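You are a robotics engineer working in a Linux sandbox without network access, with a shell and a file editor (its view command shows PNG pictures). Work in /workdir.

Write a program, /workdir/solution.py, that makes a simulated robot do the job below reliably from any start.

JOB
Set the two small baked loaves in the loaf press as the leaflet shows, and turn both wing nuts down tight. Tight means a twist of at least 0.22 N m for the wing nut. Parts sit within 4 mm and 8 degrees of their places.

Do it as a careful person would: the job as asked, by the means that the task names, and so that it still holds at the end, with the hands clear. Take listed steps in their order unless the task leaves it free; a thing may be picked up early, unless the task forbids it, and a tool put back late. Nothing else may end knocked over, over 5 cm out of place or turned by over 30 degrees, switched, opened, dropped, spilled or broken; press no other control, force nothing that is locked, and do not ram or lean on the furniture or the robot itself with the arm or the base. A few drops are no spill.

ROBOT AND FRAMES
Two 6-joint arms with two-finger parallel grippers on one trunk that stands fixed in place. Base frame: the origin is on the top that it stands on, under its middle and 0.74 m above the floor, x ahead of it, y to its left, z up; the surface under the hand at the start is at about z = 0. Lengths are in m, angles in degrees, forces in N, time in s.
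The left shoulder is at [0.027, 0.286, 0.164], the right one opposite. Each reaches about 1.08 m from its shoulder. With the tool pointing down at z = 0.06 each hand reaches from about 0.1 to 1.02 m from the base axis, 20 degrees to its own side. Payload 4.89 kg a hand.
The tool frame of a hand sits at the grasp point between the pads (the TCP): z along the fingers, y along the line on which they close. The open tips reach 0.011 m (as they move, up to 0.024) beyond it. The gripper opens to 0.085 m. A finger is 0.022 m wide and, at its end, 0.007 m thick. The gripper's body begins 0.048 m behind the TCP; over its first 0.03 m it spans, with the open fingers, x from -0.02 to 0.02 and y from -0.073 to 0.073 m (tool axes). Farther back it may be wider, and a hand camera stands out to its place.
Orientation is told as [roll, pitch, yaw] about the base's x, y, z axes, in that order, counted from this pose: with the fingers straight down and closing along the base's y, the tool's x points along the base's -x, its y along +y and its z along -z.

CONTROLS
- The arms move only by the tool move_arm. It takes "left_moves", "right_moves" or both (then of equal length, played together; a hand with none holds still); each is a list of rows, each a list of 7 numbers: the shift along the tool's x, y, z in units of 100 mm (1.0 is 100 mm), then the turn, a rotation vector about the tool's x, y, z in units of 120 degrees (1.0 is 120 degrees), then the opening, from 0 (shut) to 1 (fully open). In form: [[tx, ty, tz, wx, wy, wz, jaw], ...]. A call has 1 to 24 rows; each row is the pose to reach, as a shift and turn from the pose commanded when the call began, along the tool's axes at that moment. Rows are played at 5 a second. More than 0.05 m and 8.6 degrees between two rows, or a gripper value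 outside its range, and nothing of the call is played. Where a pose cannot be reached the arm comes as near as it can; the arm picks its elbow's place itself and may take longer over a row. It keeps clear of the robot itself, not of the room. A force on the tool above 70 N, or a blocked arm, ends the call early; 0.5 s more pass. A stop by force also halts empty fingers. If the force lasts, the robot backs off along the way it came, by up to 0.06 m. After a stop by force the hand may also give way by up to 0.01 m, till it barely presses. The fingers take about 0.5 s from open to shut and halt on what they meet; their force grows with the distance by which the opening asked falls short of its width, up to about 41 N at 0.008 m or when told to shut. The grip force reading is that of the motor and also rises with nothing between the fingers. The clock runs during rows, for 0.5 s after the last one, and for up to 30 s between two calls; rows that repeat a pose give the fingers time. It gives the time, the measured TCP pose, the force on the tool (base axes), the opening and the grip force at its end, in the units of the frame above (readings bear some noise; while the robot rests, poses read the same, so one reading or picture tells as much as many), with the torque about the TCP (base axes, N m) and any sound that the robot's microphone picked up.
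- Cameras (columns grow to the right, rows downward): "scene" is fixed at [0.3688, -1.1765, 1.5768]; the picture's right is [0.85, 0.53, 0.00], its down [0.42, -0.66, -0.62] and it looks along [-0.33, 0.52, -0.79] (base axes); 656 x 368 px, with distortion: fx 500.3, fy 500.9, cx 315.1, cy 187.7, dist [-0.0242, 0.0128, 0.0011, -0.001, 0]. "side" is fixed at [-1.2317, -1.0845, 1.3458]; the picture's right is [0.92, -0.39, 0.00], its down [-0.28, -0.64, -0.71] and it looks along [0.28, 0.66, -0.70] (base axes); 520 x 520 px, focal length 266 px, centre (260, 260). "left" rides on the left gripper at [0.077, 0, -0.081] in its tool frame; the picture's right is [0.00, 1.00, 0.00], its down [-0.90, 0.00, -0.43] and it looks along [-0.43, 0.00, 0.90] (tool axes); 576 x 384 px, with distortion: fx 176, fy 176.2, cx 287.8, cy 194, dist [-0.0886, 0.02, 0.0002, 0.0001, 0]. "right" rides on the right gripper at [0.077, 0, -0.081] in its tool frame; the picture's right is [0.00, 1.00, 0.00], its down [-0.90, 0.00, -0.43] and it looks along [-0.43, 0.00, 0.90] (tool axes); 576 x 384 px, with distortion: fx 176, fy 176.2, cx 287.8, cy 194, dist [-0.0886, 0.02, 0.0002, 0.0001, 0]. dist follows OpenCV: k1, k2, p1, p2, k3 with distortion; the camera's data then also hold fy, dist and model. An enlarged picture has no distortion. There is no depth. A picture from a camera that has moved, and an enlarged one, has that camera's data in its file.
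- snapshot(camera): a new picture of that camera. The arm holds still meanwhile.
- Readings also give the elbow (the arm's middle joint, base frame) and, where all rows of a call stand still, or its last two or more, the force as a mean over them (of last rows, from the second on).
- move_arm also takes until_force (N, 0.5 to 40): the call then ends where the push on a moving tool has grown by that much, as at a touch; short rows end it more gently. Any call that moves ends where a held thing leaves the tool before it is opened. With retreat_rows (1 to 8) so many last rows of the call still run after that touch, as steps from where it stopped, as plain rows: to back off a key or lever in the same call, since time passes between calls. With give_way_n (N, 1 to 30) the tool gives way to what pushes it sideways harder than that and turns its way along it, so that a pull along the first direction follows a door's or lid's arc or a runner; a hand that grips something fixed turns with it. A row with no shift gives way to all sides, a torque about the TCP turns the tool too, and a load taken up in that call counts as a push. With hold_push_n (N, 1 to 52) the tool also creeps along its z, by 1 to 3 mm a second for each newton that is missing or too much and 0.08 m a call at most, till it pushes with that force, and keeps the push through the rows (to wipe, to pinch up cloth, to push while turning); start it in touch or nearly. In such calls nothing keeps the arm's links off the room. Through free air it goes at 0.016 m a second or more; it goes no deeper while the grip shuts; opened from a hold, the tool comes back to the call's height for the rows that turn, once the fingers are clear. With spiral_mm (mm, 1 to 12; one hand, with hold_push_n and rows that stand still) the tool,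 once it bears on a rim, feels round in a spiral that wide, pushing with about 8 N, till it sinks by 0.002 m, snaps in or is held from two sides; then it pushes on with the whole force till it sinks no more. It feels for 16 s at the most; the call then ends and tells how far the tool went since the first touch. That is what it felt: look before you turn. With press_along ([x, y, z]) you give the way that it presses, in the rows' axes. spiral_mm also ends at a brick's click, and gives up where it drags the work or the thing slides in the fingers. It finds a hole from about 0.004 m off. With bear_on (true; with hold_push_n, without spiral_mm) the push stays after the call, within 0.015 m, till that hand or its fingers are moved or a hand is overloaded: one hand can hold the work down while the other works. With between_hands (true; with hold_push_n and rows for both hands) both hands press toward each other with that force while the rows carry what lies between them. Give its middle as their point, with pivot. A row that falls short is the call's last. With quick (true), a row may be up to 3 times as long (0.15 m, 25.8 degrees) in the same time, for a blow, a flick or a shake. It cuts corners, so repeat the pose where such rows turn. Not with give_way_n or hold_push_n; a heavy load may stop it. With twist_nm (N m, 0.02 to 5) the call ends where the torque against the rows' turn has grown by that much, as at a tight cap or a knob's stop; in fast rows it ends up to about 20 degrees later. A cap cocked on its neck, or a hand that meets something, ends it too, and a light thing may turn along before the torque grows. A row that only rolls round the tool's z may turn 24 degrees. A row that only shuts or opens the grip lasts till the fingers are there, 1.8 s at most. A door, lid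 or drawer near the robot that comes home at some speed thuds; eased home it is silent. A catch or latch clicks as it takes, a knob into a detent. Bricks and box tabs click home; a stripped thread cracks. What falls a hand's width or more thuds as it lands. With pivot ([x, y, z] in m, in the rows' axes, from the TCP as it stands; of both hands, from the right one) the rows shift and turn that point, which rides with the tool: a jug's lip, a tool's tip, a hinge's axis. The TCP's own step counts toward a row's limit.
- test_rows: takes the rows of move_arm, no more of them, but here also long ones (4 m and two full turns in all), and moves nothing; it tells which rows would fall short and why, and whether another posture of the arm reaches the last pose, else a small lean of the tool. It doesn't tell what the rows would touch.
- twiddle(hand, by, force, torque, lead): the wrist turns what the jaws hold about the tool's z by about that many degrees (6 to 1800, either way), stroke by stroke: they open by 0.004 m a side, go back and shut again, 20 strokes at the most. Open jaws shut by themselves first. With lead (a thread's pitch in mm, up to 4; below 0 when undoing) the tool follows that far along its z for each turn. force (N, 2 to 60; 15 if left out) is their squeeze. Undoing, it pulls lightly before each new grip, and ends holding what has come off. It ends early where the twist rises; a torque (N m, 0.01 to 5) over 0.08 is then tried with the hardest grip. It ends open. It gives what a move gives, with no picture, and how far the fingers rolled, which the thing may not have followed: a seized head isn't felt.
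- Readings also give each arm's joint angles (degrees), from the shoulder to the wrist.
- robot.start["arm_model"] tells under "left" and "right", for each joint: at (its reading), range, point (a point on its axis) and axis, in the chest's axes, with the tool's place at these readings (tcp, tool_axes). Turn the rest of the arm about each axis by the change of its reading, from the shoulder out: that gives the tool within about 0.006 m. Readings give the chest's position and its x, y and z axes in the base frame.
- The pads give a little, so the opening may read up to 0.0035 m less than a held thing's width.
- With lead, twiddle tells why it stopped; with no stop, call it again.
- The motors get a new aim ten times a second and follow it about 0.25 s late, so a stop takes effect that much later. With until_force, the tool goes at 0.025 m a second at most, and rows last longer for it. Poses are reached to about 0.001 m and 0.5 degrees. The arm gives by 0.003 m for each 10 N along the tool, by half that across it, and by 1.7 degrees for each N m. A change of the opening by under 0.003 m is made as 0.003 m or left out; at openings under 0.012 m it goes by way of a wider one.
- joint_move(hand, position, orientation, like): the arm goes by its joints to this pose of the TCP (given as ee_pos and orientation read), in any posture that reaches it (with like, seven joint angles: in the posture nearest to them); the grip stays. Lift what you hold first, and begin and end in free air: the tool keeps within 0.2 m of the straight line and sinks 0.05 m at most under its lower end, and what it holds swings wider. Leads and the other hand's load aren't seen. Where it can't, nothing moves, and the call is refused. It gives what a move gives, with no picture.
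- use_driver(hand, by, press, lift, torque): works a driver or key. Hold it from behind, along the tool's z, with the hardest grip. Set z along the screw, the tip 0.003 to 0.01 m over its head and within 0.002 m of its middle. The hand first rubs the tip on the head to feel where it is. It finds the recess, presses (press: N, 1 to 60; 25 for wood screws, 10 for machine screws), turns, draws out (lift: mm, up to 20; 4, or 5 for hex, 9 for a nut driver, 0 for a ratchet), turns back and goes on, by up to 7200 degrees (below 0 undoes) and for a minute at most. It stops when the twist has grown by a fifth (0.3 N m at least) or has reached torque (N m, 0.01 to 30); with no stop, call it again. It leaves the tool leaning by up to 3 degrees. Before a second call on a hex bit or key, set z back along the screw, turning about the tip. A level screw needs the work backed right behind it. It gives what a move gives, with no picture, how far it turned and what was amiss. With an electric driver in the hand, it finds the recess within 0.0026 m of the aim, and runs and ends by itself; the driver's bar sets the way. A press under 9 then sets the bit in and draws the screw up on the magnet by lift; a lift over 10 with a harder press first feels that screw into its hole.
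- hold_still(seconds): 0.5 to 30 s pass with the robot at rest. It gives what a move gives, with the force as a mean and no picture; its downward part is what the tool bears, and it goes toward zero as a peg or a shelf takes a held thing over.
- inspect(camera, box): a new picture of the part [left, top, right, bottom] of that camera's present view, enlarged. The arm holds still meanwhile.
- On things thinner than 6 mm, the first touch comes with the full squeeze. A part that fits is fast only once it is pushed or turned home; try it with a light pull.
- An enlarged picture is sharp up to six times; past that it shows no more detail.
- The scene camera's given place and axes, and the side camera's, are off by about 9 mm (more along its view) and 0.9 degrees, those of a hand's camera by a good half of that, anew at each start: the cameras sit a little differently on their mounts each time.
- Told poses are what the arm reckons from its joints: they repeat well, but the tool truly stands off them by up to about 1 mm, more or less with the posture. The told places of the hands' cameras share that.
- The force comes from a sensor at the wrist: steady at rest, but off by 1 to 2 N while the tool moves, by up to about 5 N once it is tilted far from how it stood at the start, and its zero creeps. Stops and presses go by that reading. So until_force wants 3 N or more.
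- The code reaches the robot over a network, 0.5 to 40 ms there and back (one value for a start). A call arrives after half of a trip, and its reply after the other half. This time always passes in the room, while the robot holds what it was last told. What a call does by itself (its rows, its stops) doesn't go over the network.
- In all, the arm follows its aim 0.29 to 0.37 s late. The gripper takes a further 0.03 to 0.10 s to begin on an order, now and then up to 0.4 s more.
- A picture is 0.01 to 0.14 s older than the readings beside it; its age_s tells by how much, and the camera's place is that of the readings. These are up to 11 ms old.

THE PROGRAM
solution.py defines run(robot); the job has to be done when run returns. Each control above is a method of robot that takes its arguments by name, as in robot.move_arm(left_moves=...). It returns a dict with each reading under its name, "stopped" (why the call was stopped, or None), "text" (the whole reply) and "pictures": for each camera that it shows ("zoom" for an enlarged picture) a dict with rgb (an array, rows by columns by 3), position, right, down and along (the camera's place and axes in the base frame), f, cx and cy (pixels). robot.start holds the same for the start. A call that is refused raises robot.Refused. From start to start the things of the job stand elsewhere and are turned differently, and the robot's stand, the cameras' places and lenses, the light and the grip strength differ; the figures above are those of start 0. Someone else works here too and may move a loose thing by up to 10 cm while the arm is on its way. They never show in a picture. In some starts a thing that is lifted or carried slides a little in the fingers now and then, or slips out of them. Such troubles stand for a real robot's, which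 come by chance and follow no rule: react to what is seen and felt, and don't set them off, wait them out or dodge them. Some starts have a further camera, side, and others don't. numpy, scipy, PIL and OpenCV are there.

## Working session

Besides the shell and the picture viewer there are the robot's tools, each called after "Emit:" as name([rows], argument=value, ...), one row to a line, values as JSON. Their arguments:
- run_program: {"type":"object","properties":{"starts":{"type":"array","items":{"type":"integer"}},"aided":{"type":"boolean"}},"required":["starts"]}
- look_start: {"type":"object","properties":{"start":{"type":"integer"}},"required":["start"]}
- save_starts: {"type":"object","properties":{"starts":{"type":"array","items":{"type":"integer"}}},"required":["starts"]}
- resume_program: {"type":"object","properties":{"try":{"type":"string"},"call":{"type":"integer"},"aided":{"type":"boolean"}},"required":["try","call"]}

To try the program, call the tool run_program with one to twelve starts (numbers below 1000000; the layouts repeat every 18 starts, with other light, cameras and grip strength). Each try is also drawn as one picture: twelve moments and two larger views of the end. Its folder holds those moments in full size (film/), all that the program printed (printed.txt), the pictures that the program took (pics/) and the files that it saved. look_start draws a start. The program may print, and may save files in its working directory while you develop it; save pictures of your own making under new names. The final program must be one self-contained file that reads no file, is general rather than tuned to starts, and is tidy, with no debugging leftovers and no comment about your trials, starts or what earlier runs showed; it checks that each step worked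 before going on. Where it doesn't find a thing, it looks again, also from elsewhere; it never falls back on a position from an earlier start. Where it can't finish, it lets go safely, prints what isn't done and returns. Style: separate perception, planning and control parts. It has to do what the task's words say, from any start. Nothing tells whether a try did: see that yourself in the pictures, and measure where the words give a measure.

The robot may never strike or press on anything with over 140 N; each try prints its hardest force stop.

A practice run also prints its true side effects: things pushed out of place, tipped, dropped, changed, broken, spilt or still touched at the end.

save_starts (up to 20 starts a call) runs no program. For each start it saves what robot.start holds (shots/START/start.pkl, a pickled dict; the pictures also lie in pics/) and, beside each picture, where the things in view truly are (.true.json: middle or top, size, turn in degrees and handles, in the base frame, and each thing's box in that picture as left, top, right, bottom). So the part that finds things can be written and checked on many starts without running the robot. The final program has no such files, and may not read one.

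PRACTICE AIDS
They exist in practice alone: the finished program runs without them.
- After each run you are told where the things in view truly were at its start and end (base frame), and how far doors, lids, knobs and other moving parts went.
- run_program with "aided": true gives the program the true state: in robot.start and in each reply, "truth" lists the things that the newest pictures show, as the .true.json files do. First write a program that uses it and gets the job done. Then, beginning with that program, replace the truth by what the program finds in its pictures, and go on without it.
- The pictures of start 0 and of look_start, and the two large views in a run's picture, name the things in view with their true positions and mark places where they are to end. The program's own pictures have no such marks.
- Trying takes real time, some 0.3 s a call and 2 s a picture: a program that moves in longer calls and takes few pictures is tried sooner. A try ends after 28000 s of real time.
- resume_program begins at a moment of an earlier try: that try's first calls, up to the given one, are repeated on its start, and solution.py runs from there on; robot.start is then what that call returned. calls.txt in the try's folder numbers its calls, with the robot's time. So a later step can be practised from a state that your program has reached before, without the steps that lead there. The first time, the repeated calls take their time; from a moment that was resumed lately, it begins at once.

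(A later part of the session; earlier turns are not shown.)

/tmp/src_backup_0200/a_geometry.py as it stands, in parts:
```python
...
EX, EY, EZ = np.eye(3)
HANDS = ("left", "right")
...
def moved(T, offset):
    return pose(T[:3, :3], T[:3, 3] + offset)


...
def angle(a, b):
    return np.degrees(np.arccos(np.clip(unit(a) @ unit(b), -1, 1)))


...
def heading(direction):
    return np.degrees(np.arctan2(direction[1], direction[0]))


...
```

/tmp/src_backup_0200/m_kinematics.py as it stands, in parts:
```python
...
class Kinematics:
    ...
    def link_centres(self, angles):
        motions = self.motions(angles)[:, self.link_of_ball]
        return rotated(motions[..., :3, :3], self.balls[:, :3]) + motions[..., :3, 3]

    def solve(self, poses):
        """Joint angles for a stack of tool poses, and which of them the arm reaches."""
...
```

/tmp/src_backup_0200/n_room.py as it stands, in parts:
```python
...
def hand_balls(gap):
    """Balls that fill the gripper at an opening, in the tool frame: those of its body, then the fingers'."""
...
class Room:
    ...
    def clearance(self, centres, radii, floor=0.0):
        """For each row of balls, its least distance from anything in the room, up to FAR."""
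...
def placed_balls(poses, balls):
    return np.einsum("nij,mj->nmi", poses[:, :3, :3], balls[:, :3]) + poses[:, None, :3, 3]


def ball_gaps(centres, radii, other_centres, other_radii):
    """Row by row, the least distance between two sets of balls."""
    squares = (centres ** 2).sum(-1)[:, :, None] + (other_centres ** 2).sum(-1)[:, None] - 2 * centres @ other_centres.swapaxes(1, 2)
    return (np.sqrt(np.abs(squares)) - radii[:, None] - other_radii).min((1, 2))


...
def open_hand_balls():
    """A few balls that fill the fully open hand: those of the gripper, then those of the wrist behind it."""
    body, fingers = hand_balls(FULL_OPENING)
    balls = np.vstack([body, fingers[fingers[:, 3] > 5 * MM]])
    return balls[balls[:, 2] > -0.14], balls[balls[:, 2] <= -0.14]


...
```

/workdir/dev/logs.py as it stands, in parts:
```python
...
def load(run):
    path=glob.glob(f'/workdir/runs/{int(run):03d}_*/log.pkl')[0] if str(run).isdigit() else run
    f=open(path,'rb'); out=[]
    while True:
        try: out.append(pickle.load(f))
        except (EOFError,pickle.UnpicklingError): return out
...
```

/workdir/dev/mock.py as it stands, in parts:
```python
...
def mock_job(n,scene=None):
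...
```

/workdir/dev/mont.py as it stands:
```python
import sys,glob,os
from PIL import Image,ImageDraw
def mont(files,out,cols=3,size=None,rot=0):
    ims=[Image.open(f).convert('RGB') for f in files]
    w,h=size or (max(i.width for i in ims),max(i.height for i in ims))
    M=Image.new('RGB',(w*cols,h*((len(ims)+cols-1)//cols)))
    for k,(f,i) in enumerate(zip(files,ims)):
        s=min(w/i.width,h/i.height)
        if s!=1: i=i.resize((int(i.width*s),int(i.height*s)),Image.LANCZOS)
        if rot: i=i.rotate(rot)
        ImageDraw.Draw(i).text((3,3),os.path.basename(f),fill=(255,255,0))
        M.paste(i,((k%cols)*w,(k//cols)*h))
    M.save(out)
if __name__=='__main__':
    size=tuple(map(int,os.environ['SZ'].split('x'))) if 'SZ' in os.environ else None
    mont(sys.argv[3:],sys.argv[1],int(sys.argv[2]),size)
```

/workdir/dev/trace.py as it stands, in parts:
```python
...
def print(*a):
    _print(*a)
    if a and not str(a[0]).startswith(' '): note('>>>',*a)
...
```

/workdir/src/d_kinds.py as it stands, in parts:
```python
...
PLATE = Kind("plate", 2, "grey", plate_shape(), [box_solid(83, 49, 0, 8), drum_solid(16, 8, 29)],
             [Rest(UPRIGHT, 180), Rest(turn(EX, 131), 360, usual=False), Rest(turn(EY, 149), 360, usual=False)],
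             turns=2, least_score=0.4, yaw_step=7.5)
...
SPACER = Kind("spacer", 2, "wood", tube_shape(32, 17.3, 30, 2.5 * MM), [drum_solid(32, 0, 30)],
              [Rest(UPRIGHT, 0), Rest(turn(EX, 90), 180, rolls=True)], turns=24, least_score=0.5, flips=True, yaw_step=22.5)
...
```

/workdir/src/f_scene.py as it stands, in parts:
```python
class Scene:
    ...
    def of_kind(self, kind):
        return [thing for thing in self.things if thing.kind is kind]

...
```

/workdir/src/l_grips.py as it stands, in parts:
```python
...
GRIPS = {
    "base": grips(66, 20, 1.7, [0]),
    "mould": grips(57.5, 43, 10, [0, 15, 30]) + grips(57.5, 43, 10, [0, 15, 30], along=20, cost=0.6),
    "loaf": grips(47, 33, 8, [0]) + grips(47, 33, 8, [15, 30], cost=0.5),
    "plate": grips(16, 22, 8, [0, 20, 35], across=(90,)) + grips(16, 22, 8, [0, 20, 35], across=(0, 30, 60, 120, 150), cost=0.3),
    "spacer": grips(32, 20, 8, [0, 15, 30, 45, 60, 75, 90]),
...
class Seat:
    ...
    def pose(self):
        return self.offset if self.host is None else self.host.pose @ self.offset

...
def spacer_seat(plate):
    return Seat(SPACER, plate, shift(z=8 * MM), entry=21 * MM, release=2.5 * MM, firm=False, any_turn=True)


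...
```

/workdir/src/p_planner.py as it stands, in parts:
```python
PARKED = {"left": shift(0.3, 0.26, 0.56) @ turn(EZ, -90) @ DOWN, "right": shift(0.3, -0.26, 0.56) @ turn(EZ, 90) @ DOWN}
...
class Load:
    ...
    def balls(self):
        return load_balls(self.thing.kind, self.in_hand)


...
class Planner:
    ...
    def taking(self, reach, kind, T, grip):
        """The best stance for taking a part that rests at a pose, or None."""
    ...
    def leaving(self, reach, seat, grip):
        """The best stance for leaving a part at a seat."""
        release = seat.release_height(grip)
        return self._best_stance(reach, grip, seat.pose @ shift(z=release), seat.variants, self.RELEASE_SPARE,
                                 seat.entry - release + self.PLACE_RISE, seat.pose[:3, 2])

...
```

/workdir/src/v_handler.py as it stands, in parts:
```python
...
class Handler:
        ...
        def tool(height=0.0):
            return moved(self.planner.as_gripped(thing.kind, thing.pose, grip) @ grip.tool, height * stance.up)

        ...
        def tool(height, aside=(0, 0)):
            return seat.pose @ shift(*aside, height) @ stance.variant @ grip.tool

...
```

View /tmp/s.png

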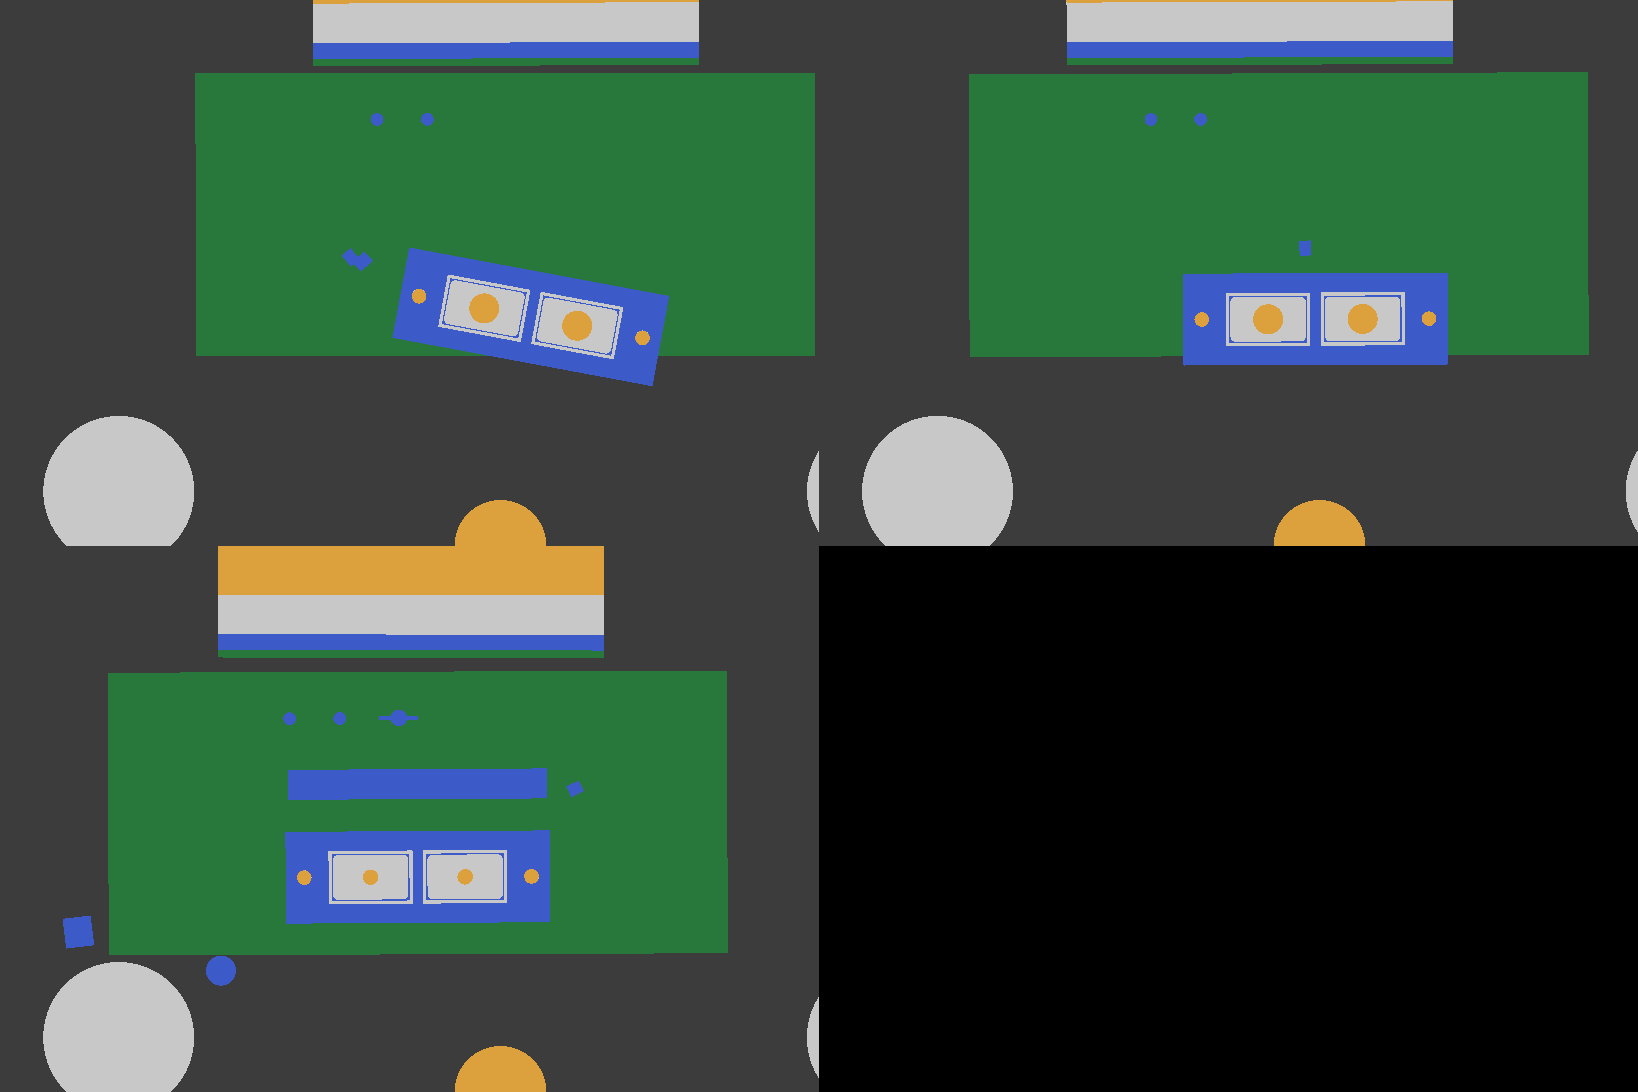

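```bash
cd /workdir && cat > dev/why.py <<'EOF'
exec(open('/workdir/dev/mock.py').read())
def stuck_job(n):
    m,job=mock_job(n); d=pickle.load(open(f'/tmp/stuck{n}.pkl','rb')); S=job.scene; S.board,S.leaflet=d['board'],d['leaflet']
    for t,(k,T,p) in zip(S.things,d['things']): t.pose,t.lost,t.placed=T,False,p
    for h in HANDS: job.arms.aim[h]=m.T[h]=PARKED[h]
    return m,job
EOF
cat > /tmp/w1.py <<'EOF'
exec(open('/workdir/dev/why.py').read())
m,job=stuck_job(23); P=job.planner; S=job.scene
seats=[spacer_seat(p) for p in S.of_kind(PLATE)]
for th in S.of_kind(SPACER):
    print('spacer',th.middle)
    for h in HANDS:
        reach=P.router.reach(h,[th])
        for i,g in enumerate(GRIPS['spacer']):
            st=P.taking(reach,SPACER,th.pose,g)
            if st:
                lv=[P.leaving(reach,s,g) for s in seats]
                way=job.mover.way(h,st.above)
                print(h,i,'lean',round(angle(g.tool[:3,2],-EZ)),'tilt',round(angle(st.tool[:3,2],-EZ)),'head',round(heading(st.tool[:3,2])),'cost',round(st.cost,1),'leave',[l and round(l.cost,1) for l in lv],'way',way is not None)
EOF
python3 /tmp/w1.py
```

```text
spacer [0.1759 0.4643 0.0157]
spacer [0.1334 0.3075 0.0151]
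left 5 lean 30 tilt 30 head 153 cost 4.7 leave [np.float64(0.6), np.float64(0.7)] way True
left 8 lean 60 tilt 60 head 168 cost 2.3 leave [np.float64(2.3), np.float64(2.4)] way True
right 8 lean 60 tilt 60 head 168 cost 3.3 leave [np.float64(2.6), np.float64(2.5)] way False
```

```bash
cd /workdir && cat > /tmp/w2.py <<'EOF'
exec(open('/workdir/dev/why.py').read())
m,job=stuck_job(23); P=job.planner; S=job.scene
th=S.of_kind(SPACER)[0]
def parts(reach,T,gap):
    arm=reach.kinematics; ang,ok=arm.solve(T[None]); body,fing=hand_balls(round(gap,3)); out={}
    if not ok[0]: return 'unreach %s'%ang[0].round()
    for n,b in (('fing',fing),('body',body)): out[n]=reach.room.clearance(placed_balls(T[None],b),b[:,3],0)[0]
    link,c,r=arm.link_of_ball,arm.link_centres(ang),arm.balls[:,3]; g,w=open_hand_balls()
    for k in range(4): out['g%d'%k]=ball_gaps(placed_balls(T[None],g),g[:,3]+.026,c[:,link==k],r[link==k])[0]
    out['w']=ball_gaps(placed_balls(T[None],w),w[:,3]+.026,c[:,link<2],r[link<2])[0]
    out['l']=ball_gaps(c[:,link>2],r[link>2]+.034,c[:,link<2],r[link<2])[0]
    out['room']=reach.room.clearance(c[:,link>0],r[link>0]+.016)[0]
    return ' '.join(f'{k}{v*1e3:.0f}' for k,v in out.items() if v<.005)+f' j{ang[0].round()}'
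for h in HANDS:
    reach=P.router.reach(h,[th])
    for i,g in enumerate(GRIPS['spacer']):
        tools=th.pose@SPACER.symmetries@g.tool
        for T in tools[(np.abs(tools[:,2,1])<.13)&(tools[:,2,2]<-.3)]:
            if angle(g.tool[:3,2],-EZ)>20: print(h,i,'tilt',round(angle(T[:3,2],-EZ)),'head',round(heading(T[:3,2])),'|',parts(reach,T,.046),'|',parts(reach,moved(T,.07*EZ),.046).split('j')[0])
EOF
python3 /tmp/w2.py; python3 dev/mont.py /tmp/s.png 2 shots/5/pics/000_scene.png shots/5/pics/000_side.png 2>&1 | tail -1; ls shots/5/pics
```

```text
left 4 tilt 61 head 98 | unreach [ 16.   6. 164. 134. 142. 130.] | g0-36 g1-15 
left 4 tilt 60 head -84 | unreach [ -99.    5.  150.   95.   93. -179.] | unreach [ -99.  -10.  145.   76.   93. -179.]
left 5 tilt 61 head 98 | unreach [ 16.   6. 164. 134. 143. -50.] | g0-36 g1-15 g2-18 g3-24 
left 5 tilt 60 head -84 | fing2 body-91 g02 g1-14 room-96 j[-99.   5. 150.  95.  93.   1.] | body-37 g0-6 g1-13 room-40 
left 6 tilt 46 head 99 | unreach [  3. -13. 170. 145. 134. 104.] | unreach [  3. -43. 162. 107. 134. 104.]
left 6 tilt 45 head -85 | unreach [ -99.  -14.  156.   97.   93. -180.] | unreach [ -99.  -27.  148.   77.   93. -180.]
left 7 tilt 46 head 99 | unreach [  3. -13. 170. 145. 134. -76.] | unreach [  3. -43. 162. 107. 134. -76.]
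left 7 tilt 45 head -85 | fing3 body-34 g0-7 g1-50 room-55 j[-99. -14. 156.  97.  93.   0.] | g0-7 g1-26 
left 8 tilt 31 head 100 | unreach [-21. -55. 173. 124. 120.  74.] | unreach [-21. -67. 162. 101. 120.  74.]
left 8 tilt 30 head -87 | unreach [-99. -38. 160.  93.  93. 179.] | unreach [-99. -47. 151.  75.  93. 179.]
left 9 tilt 31 head 100 | unreach [ -21.  -55.  173.  124.  120. -107.] | unreach [ -21.  -67.  162.  101.  120. -107.]
left 9 tilt 30 head -87 | fing-1 g0-16 g1-85 w-12 l-7 j[-99. -38. 160.  93.  93.  -1.] | g0-16 g1-42 
left 10 tilt 16 head 104 | unreach [ -67. -107.  166.   71.   99.   29.] | unreach [-67. -93. 157.  77.  99.  29.]
left 10 tilt 15 head -91 | unreach [-100.  -68.  163.   81.   93.  178.] | unreach [-100.  -68.  153.   70.   93.  178.]
left 11 tilt 16 head 104 | unreach [ -67. -107.  166.   71.   99. -152.] | unreach [ -67.  -93.  157.   77.   99. -152.]
left 11 tilt 15 head -91 | unreach [-100.  -68.  163.   80.   93.   -2.] | g0-25 g1-59 w-14 
left 12 tilt 2 head 174 | unreach [ -96. -102.  162.   61.   92.    0.] | unreach [-96. -90. 153.  64.  92.   0.]
left 12 tilt 2 head 174 | unreach [-108. -108.  160.   53.   92.  168.] | unreach [-108.  -95.  152.   58.   92.  168.]
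left 13 tilt 2 head 174 | unreach [ -97. -102.  162.   61.   92. -180.] | unreach [ -97.  -90.  153.   64.   92. -180.]
left 13 tilt 2 head 174 | unreach [-108. -108.  160.   54.   92.  -11.] | unreach [-108.  -94.  152.   58.   92.  -11.]
right 4 tilt 61 head 98 | fing-20 body-24 room-64 j[ 66.  61.  83. 199.  62. -15.] | fing-21 room-39 
right 4 tilt 60 head -84 | unreach [ 78.  86.  -0.  28. 105. 169.] | unreach [ 78.  83.  -0.  24. 105. 169.]
right 5 tilt 61 head 98 | fing-20 body-24 room-64 j[ 66.  61.  83. 199.  62. 165.] | fing-21 room-39 
right 5 tilt 60 head -84 | unreach [ 78.  86.  -0.  28. 105. -11.] | unreach [ 78.  83.  -0.  24. 105. -11.]
right 6 tilt 46 head 99 | fing-24 body4 room-49 j[ 67.  55.  80. 176.  68. -20.] | fing-25 body1 room-37 
right 6 tilt 45 head -85 | unreach [ 77.  84.  -0.  41. 102. 165.] | unreach [ 77.  80.  -0.  37. 102. 165.]
right 7 tilt 46 head 99 | fing-24 body4 room-49 j[ 67.  55.  80. 176.  68. 160.] | fing-25 body1 room-37 
right 7 tilt 45 head -85 | unreach [ 77.  84.  -0.  41. 102. -15.] | unreach [ 77.  80.  -0.  37. 102. -15.]
right 8 tilt 31 head 100 | fing-30 body-4 room-56 j[ 69.  53.  72. 152.  75. -23.] | fing-29 body-3 room-42 
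right 8 tilt 30 head -87 | unreach [ 76.  82.  -0.  54.  98. 161.] | unreach [ 76.  78.  -0.  50.  98. 161.]
right 9 tilt 31 head 100 | fing-30 body-4 room-56 j[ 69.  53.  72. 152.  75. 157.] | fing-29 body-3 room-42 
right 9 tilt 30 head -87 | unreach [ 76.  82.  -0.  54.  98. -19.] | unreach [ 76.  78.  -0.  50.  98. -19.]
right 10 tilt 16 head 104 | fing-32 body-6 room-71 j[ 71.  57.  57. 127.  82. -24.] | fing-33 body-7 room-61 
right 10 tilt 15 head -91 | unreach [ 75.  82.  -0.  67.  94. 158.] | unreach [ 75.  77.  -0.  63.  94. 158.]
right 11 tilt 16 head 104 | fing-32 body-6 room-71 j[ 71.  57.  57. 127.  82. 156.] | fing-33 body-7 room-61 
right 11 tilt 15 head -91 | unreach [ 75.  82.  -0.  67.  94. -22.] | unreach [ 75.  77.  -0.  63.  94. -22.]
right 12 tilt 2 head 174 | fing-29 body-3 room-88 j[ 73.  66.  32.  98.  88. -24.] | fing-30 body-4 room-89 
right 12 tilt 2 head 174 | fing-25 body0 room-88 j[ 73.  69.  27.  96.  88. 157.] | fing-26 body-1 room-89 
right 13 tilt 2 head 174 | fing-29 body-3 room-88 j[ 73.  66.  32.  98.  88. 156.] | fing-30 body-4 room-89 
right 13 tilt 2 head 174 | fing-25 body0 room-88 j[ 73.  69.  27.  96.  88. -23.] | fing-26 body-1 room-89 
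000_left.json
000_left.png
000_left.true.json
000_right.json
000_right.png
000_right.true.json
000_scene.json
000_scene.png
000_scene.true.json
000_side.json
000_side.png
000_side.true.json
```

```bash
cd /workdir && ls src dev && wc -l src/*
```

```text
dev:
build.py
dv.py
e1.py
e10.py
e2.py
e3.py
e4.py
e5.py
e6.py
e7.py
e8.py
e9.py
ed.py
fl.py
logs.py
mock.py
mont.py
mounts.pkl
pics.py
rec.py
sb.py
scenes.pkl
stuck.py
sv.py
trace.py
why.py
xlib.py

src:
a_geometry.py
b_edges.py
c_shapes.py
d_kinds.py
e_finder.py
f_scene.py
l_grips.py
m_kinematics.py
n_room.py
o_paths.py
p_planner.py
s_arms.py
t_mover.py
u_surveyor.py
v_handler.py
w_screwing.py
x_job.py
   136 src/a_geometry.py
   308 src/b_edges.py
    99 src/c_shapes.py
   121 src/d_kinds.py
   225 src/e_finder.py
    61 src/f_scene.py
   122 src/l_grips.py
    93 src/m_kinematics.py
   108 src/n_room.py
    33 src/o_paths.py
   248 src/p_planner.py
   139 src/s_arms.py
    50 src/t_mover.py
   142 src/u_surveyor.py
   214 src/v_handler.py
   122 src/w_screwing.py
   144 src/x_job.py
  2365 total
```

```bash
cd /workdir && cat src/x_job.py src/v_handler.py
```

```text
# ======================================================================================
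# The job
# ======================================================================================

class Unfinished(Exception):
    """A step of the job cannot be done."""


class Job:
    ROUNDS = 18

    def __init__(self, robot):
        start = robot.start
        chest = pose(np.array(start["chest axes"]).T, start["chest position"])
        kinematics = {hand: Kinematics(start["arm_model"][hand], chest) for hand in HANDS}
        self.arms = Arms(robot)
        self.scene = Scene([arm.points[0] for arm in kinematics.values()])
        self.planner = Planner(Router(kinematics, self.scene))
        self.mover = Mover(self.arms, self.planner.router)
        self.surveyor = Surveyor(self.mover, {hand: HandCamera(self.arms, hand) for hand in HANDS}, self.scene)
        self.handler = Handler(self.mover, self.surveyor, self.planner)
        self.doubts = collections.Counter()
        self.seats = {}

    def persist(self, step, done):
        """Repeats a step until it is done, and sets things in order after each setback."""
        setbacks, shaken, reason = 0, False, "it gets no further"
        for _ in range(self.ROUNDS):
            try:
                if shaken:
                    self._recover(look_round=setbacks % 3 == 0)
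                    shaken = False
                if not done():
                    step()
            except Setback as setback:
                setbacks, shaken, reason = setbacks + 1, True, setback
                print(f"Setback: {setback}.")
            if done() and not shaken:
                return
        raise Unfinished(reason)

    def _recover(self, look_round):
        self.handler.withdraw()
        if self.surveyor.calibrated:
            if look_round:
                self.surveyor.refresh()
            if self.scene.base.lost:
                self.surveyor.search(self.scene.base)
            if self.mover.load:
                self.handler.unload()

    def carry_out(self, transfers):
        """Carries out the first of the transfers for which there are ways. Tells whether there was one."""
        transfer = next(filter(self.mover.rehearses, transfers), None)
        if transfer:
            self.doubts[transfer.thing, transfer.hand, id(transfer.grip)] += 1
            self.handler.pick(transfer)
            self.handler.place(transfer.seat, transfer.grip, transfer.place)
        return transfer is not None

    def _steady_base(self):
        base = self.scene.base
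        if base.lost:
            self.surveyor.search(base)
        if not self.planner.base_is_steady(base) and self.carry_out(itertools.islice(self.planner.steadyings(base), Planner.CHOICES)):
            self.handler.refit(base)
        base.placed = True

    def _fill_one(self, seats):
        empty = [seat for seat in seats if seat.thing is None]
        loose = [thing for thing in self.scene.of_kind(empty[0].kind) if not thing.placed]
        for thing in loose:
            if thing.lost:
                near = [seat for seat in empty if thing.pose is not None and np.hypot(*(seat.pose[:3, 3] - thing.middle)[:2]) < 0.04]
                if any(self.handler.look_into(seat, thing) for seat in near):
                    return
                self.surveyor.search(thing)

        def cost(transfer):
            doubts = self.doubts[transfer.thing, transfer.hand, id(transfer.grip)]
            return transfer.cost + 0.5 * doubts + 0.2 * (transfer.hand != self.handler.hand)

        if not self.carry_out(self.planner.choices(loose, empty, cost)):
            raise Setback(f"no hand can take a {loose[0].kind.name} where it lies")

    def fill(self, seats):
        """Puts a part into each of the seats."""
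        self.seats[seats[0].kind.name] = seats
        self.persist(lambda: self._fill_one(seats), lambda: all(seat.thing for seat in seats))

    def placed(self, kind):
        return [seat.thing for seat in self.seats[kind.name]]

    def fasten(self):
        """Runs both nuts down before either is tightened, so that the bar comes down evenly."""
        nuts = [Screwing(self.handler, seat) for seat in self.seats[NUT.name]]
        for nut in nuts:
            self.persist(nut.step, lambda: nut.seated)
        for nut in nuts:
            self.persist(nut.step, lambda: nut.tight)

    def steps(self):
        """The leaflet's steps in their order, each with its name."""
        base, sides = self.scene.base, (-1, 1)
        return [
            ("finding the parts", lambda: self.persist(self.surveyor.survey, lambda: self.surveyor.calibrated)),
            ("setting the base level", lambda: self.persist(self._steady_base, lambda: base.placed)),
            ("the moulds", lambda: self.fill([mould_seat(base, side) for side in sides])),
            ("the loaves", lambda: self.fill([loaf_seat(mould) for mould in self.placed(MOULD)])),
            ("the pressing plates", lambda: self.fill([plate_seat(mould) for mould in self.placed(MOULD)])),
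            ("the spacers", lambda: self.fill([spacer_seat(plate) for plate in self.placed(PLATE)])),
            ("the bar", lambda: self.fill([bar_seat(base)])),
            ("the washers", lambda: self.fill([washer_seat(base, side) for side in sides])),
            ("the wing nuts", lambda: self.fill([nut_seat(base, side) for side in sides])),
            ("tightening the wing nuts", self.fasten),
        ]

    def _empty_hand(self):
        if self.mover.load:
            self.mover.load.transfer = None
            self.handler.unload()

    def clear_hands(self):
        """Puts down whatever is held, and takes both hands up out of the way."""
        for step in (self.handler.withdraw, self._empty_hand, *(functools.partial(self.mover.park, hand) for hand in HANDS)):
            try:
                step()
            except Setback as setback:
                print(f"While clearing the hands: {setback}.")


def run(robot):
    job = Job(robot)
    steps = job.steps()
    try:
        while steps:
            steps[0][1]()
            steps.pop(0)
        print("The loaves are in the press, and both wing nuts are tight.")
    except Unfinished as reason:
        print(f"Not done, because {reason}: {', '.join(name for name, _ in steps)}.")
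    job.clear_hands()


def around(kind, T, border):
    """Corners of a box that holds a part and a border round it."""
    low, high = kind.shape.corners.min(0) - border, kind.shape.corners.max(0) + border
    return transform(T, np.array(list(itertools.product(*zip(low, high)))))


class Handler:
    """Takes parts up and sets them into their seats, one at a time."""
    LOAF_OPENINGS = MM * np.array([50.6, 47.5, 44.4, 41.3, 38.2])
    LOAF_HELD, LOAF_GONE = 2.8, 1.0  # squeezes in N, far below one that dents

    def __init__(self, mover, surveyor, planner):
        self.mover, self.surveyor, self.planner = mover, surveyor, planner
        self.arms, self.scene = mover.arms, planner.scene
        self.hand = None  # the one that worked last

    def lose(self, thing, why):
        self.scene.lose(thing)
        raise Setback(f"a {thing.kind.name} {why}")

    def refit(self, thing, earlier=()):
        """Takes a close look at a resting part and corrects its pose."""
        view = self.surveyor.look(self.hand, around(thing.kind, thing.pose, 10 * MM))
        hold = thing.resting_belief()
        fit = self.scene.fitted(thing, [view], thing.pose, 4 * MM, hold)
        if fit.score < thing.kind.least_score:
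            self.lose(thing, "is not where it was")
        thing.pose = self.scene.fitted(thing, [view, *earlier], fit.pose, 1.5 * MM, hold).pose if earlier else fit.pose
        return view

    def pick(self, transfer):
        hand, thing, grip, stance = transfer.hand, transfer.thing, transfer.grip, transfer.pick
        self.hand, thing.pose = hand, thing.pose @ stance.variant

        def tool(height=0.0):
            return moved(self.planner.as_gripped(thing.kind, thing.pose, grip) @ grip.tool, height * stance.up)

        self.mover.park(other(hand))
        self.arms.opening[hand] = stance.opening
        self.mover.travel(hand, stance.above)
        above = self.refit(thing)
        if distance(tool(), stance.tool) > 5 * MM or turn_between(tool(), stance.tool) > 8:
            raise Setback(f"a {thing.kind.name} lies otherwise than was planned for")
        self.arms.go(hand, tool(Planner.PICK_RISE - 0.01))
        if self.mover.feel(hand, tool(1.5 * MM), 6, 5 * MM) and distance(self.arms.aim[hand], tool()) > 4.5 * MM:
            raise Setback(f"the fingers met something on the way to a {thing.kind.name}")
        self.arms.settle(hand)
        self.refit(thing, [above])
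        self.arms.go(hand, tool(0.0 if grip.fallen is None else -MM))
        self._shut(thing.kind, grip)
        self.mover.load = Load(hand, thing, inverse(tool()) @ thing.pose, grip.width, transfer)
        self._check_hold()
        self.mover.slide(hand, Planner.FIRST_LIFT * EZ, 0.01)
        self._check_hold()

    def _shut(self, kind, grip):
        """Closes on a loaf by small steps until they hold it, and on anything else at first gently and then hard."""
        for opening in self.LOAF_OPENINGS if kind is LOAF else (grip.width + 2 * MM, grip.width - 3 * MM, 0.0):
            self.arms.set_jaws(self.hand, opening)
            if kind is LOAF and self.arms.squeeze(self.hand) > self.LOAF_HELD:
                break

    def _check_hold(self):
        """Makes sure that the jaws are still on the part, and moves its record along with the hand."""
        load = self.mover.load
        load.thing.pose = self.arms.pose(load.hand) @ load.in_hand
        if load.thing.kind is LOAF:
            held = self.arms.squeeze(load.hand) > self.LOAF_GONE
        else:
            held = abs(self.arms.gap(load.hand) - load.width + MM) < 4.5 * MM
        if not held:
            self.mover.load = None
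            self.lose(load.thing, "is not between the fingers")

    def _measure_hold(self, view):
        """Corrects the held part's pose in the hand, also if it has slid."""
        load, tool = self.mover.load, view.tool
        thing, guess = load.thing, tool @ load.in_hand
        fit = self.scene.fitted(thing, [view], guess, 2.5 * MM, belief([1.5 * MM, 0.4 * MM, 0.5 * MM], [1.5, 2, 1.5], tool))
        loose = belief([5 * MM, 0.4 * MM, 5 * MM], [2, 8, 2], tool)
        for x, z in ((0, 0), (0, 5), (0, 10), (5, 2), (-5, 2)):
            slid = self.scene.fitted(thing, [view], moved(guess, tool[:3, :3] @ [x * MM, 0, z * MM]), 5 * MM, loose)
            if slid.score > fit.score + 0.06:
                fit = slid
        if fit.score < thing.kind.least_score:
            raise Setback(f"a {thing.kind.name} is not seen to be held rightly")
        thing.pose, load.in_hand = fit.pose, inverse(tool) @ fit.pose

    def measure_base(self):
        """Makes sure in a wide view that the base is still there, and corrects its pose."""
        base = self.scene.base
        view = self.surveyor.look(self.hand, around(BASE, base.pose, 10 * MM), tiles=2)
        fit = self.scene.fitted(base, [view], base.pose, 3 * MM, belief([1.5 * MM, 1.5 * MM, 0.15 * MM], [0.1, 0.1, 0.5]))
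        if fit.score < BASE.least_score:
            self.lose(base, "is not where it was")
        self.scene.record(base, fit.pose)

    def measure_host(self, seat, view):
        """Corrects the pose of the part that carries a seat, if a close view shows enough of it."""
        play = (0.6 * MM, 0.1) if seat.host is self.scene.base else (1.2 * MM, 0.5)
        fit = self.scene.fitted(seat.host, [view], seat.host.pose, 2.5 * MM, belief([play[0], play[0], 0.15 * MM], [0.1, 0.1, play[1]]))
        if fit.score > seat.host.kind.least_score:
            self.scene.record(seat.host, fit.pose)

    def _true_grip(self, seat, planned):
        load = self.mover.load
        return Grip(inverse(unspun(load.in_hand, inverse(planned.tool)) if seat.any_turn else load.in_hand), load.width)

    def place(self, seat, planned, stance):
        """Brings the held part over a seat, lowers it in and lets it go."""
        hand, thing, grip = self.hand, self.mover.load.thing, planned
        soft = thing.kind is LOAF  # has no edges to be measured by while it is held

        def tool(height, aside=(0, 0)):
            return seat.pose @ shift(*aside, height) @ stance.variant @ grip.tool

        try:
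            self.mover.travel(hand, stance.above)
        finally:
            self._check_hold()
        if seat.host is not None:
            self.measure_base()
        for hover in (Planner.PLACE_RISE, 12 * MM if soft else 6 * MM):
            if hover < Planner.PLACE_RISE:
                self.arms.go(hand, tool(seat.entry + hover), 0.01)
                self.arms.settle(hand)
                self._check_hold()
            target = around(thing.kind, seat.pose @ stance.variant, 12 * MM)
            view = self.surveyor.look(hand, np.vstack([target, around(thing.kind, thing.pose, 8 * MM)]))
            if not soft and not seat.rough:
                self._measure_hold(view)
            if seat.host is not None:
                self.measure_host(seat, view)
            grip = self._true_grip(seat, planned)
        self.arms.go(hand, tool(seat.entry + hover))
        self._check_hold()
        release = seat.release_height(grip)
        self._insert(seat, tool, release, stance.up)
        self.arms.set_jaws(hand, grip.width + Planner.RELEASE_SPARE)
        self.mover.load = None
        sunk = min(0.0, (seat.pose @ stance.variant - thing.pose)[:3, 3] @ stance.up)
        thing.pose = thing.kind.landed(moved(thing.pose, sunk * stance.up))
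        self.mover.slide(hand, (seat.entry - release + Planner.PLACE_RISE + 0.02) * stance.up, 0.015)
        self.arms.settle(hand)
        if seat.host is not None and not self.finds_seated(seat, thing):
            self.lose(thing, "is not seen in its place")

    def _insert(self, seat, tool, release, up):
        """Lowers the held part to its height of release, feeling round for the way in where it is blocked."""
        hand = self.hand

        def height():
            return (self.arms.pose(hand) - tool(0))[:3, 3] @ up

        goal = release - 1.5 * MM * seat.firm
        for aside in [(0, 0)] + [way[:2] for size in (2.4, 4.5) for way in ring(size, 0, sides=6)]:
            if any(aside):
                self.arms.go(hand, tool(height() + 2.5 * MM, aside))
                self._check_hold()
            self.mover.feel(hand, tool(goal, aside), 4, 2 * MM)
            self._check_hold()
            if seat.host is None or height() < release + 2 * MM:
                return
        raise Setback(f"a {seat.kind.name} does not go into its place")

    def finds_seated(self, seat, thing):
        """Looks whether a part sits in a seat, and books it there if it does."""
        kind = thing.kind
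        upright = [T for T in seat.pose @ kind.symmetries if T[2, 2] > 0]
        seated = unspun(seat.pose, thing.pose) if seat.any_turn else min(upright, key=lambda T: turn_between(T, thing.pose))
        view = self.surveyor.look(self.hand, around(kind, seated, 15 * MM))
        fit = self.scene.fitted(thing, [view], seated, 3 * MM, belief([1.2 * MM, 1.2 * MM, 0.4 * MM], [0.7, 0.7, 3]))
        if fit.score > kind.least_score and top_likeness(kind, fit.pose, view) > 0.4:
            self.scene.record(thing, fit.pose)
            thing.placed, seat.thing = True, thing
        return thing.placed

    def look_into(self, seat, thing):
        """Goes to see whether a part that was lost near a seat has ended in it."""
        place = seat.pose[:3, 3] + seat.entry * EZ
        self.hand = HANDS[bool(place[1] < 0)]
        self.mover.park(other(self.hand))
        self.surveyor.stand_over(self.hand, place, heading(seat.pose[:3, 1] * np.sign(seat.pose[0, 1])), 10, 0.17)
        self.measure_base()
        return self.finds_seated(seat, thing)

    def unload(self):
        """Tries once more to bring the held part to the seat that it was taken for, or else puts it down."""
        load = self.mover.load
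        self.hand, transfer, load.transfer = load.hand, load.transfer, None
        self.mover.park(other(load.hand))
        grip = Grip(inverse(load.in_hand), load.width)
        seats = [transfer.seat] if transfer and transfer.seat.host is not None else []
        reach = self.mover.router.reach(load.hand, [load.thing])
        for seat in itertools.chain(seats, self.planner.dumps(load.thing)):
            stance = self.planner.leaving(reach, seat, grip)
            if stance and self.mover.way(load.hand, stance.above, [stance.tool]):
                return self.place(seat, grip, stance)
        raise Setback(f"there is no room to put a {load.thing.kind.name} down")

    def withdraw(self):
        """Frees the working hand after a setback."""
        hand = self.hand
        if hand is None:
            return
        if self.mover.load is None and self.arms.opening[hand] < self.arms.gap(hand) + MM:
            self.arms.set_jaws(hand, self.arms.gap(hand) + 0.012)
        if self.arms.aim[hand][2, 3] < 0.2:
            self.mover.slide(hand, 0.045 * EZ)
        self.arms.settle(hand)
        if self.mover.load:
            self._check_hold()
```

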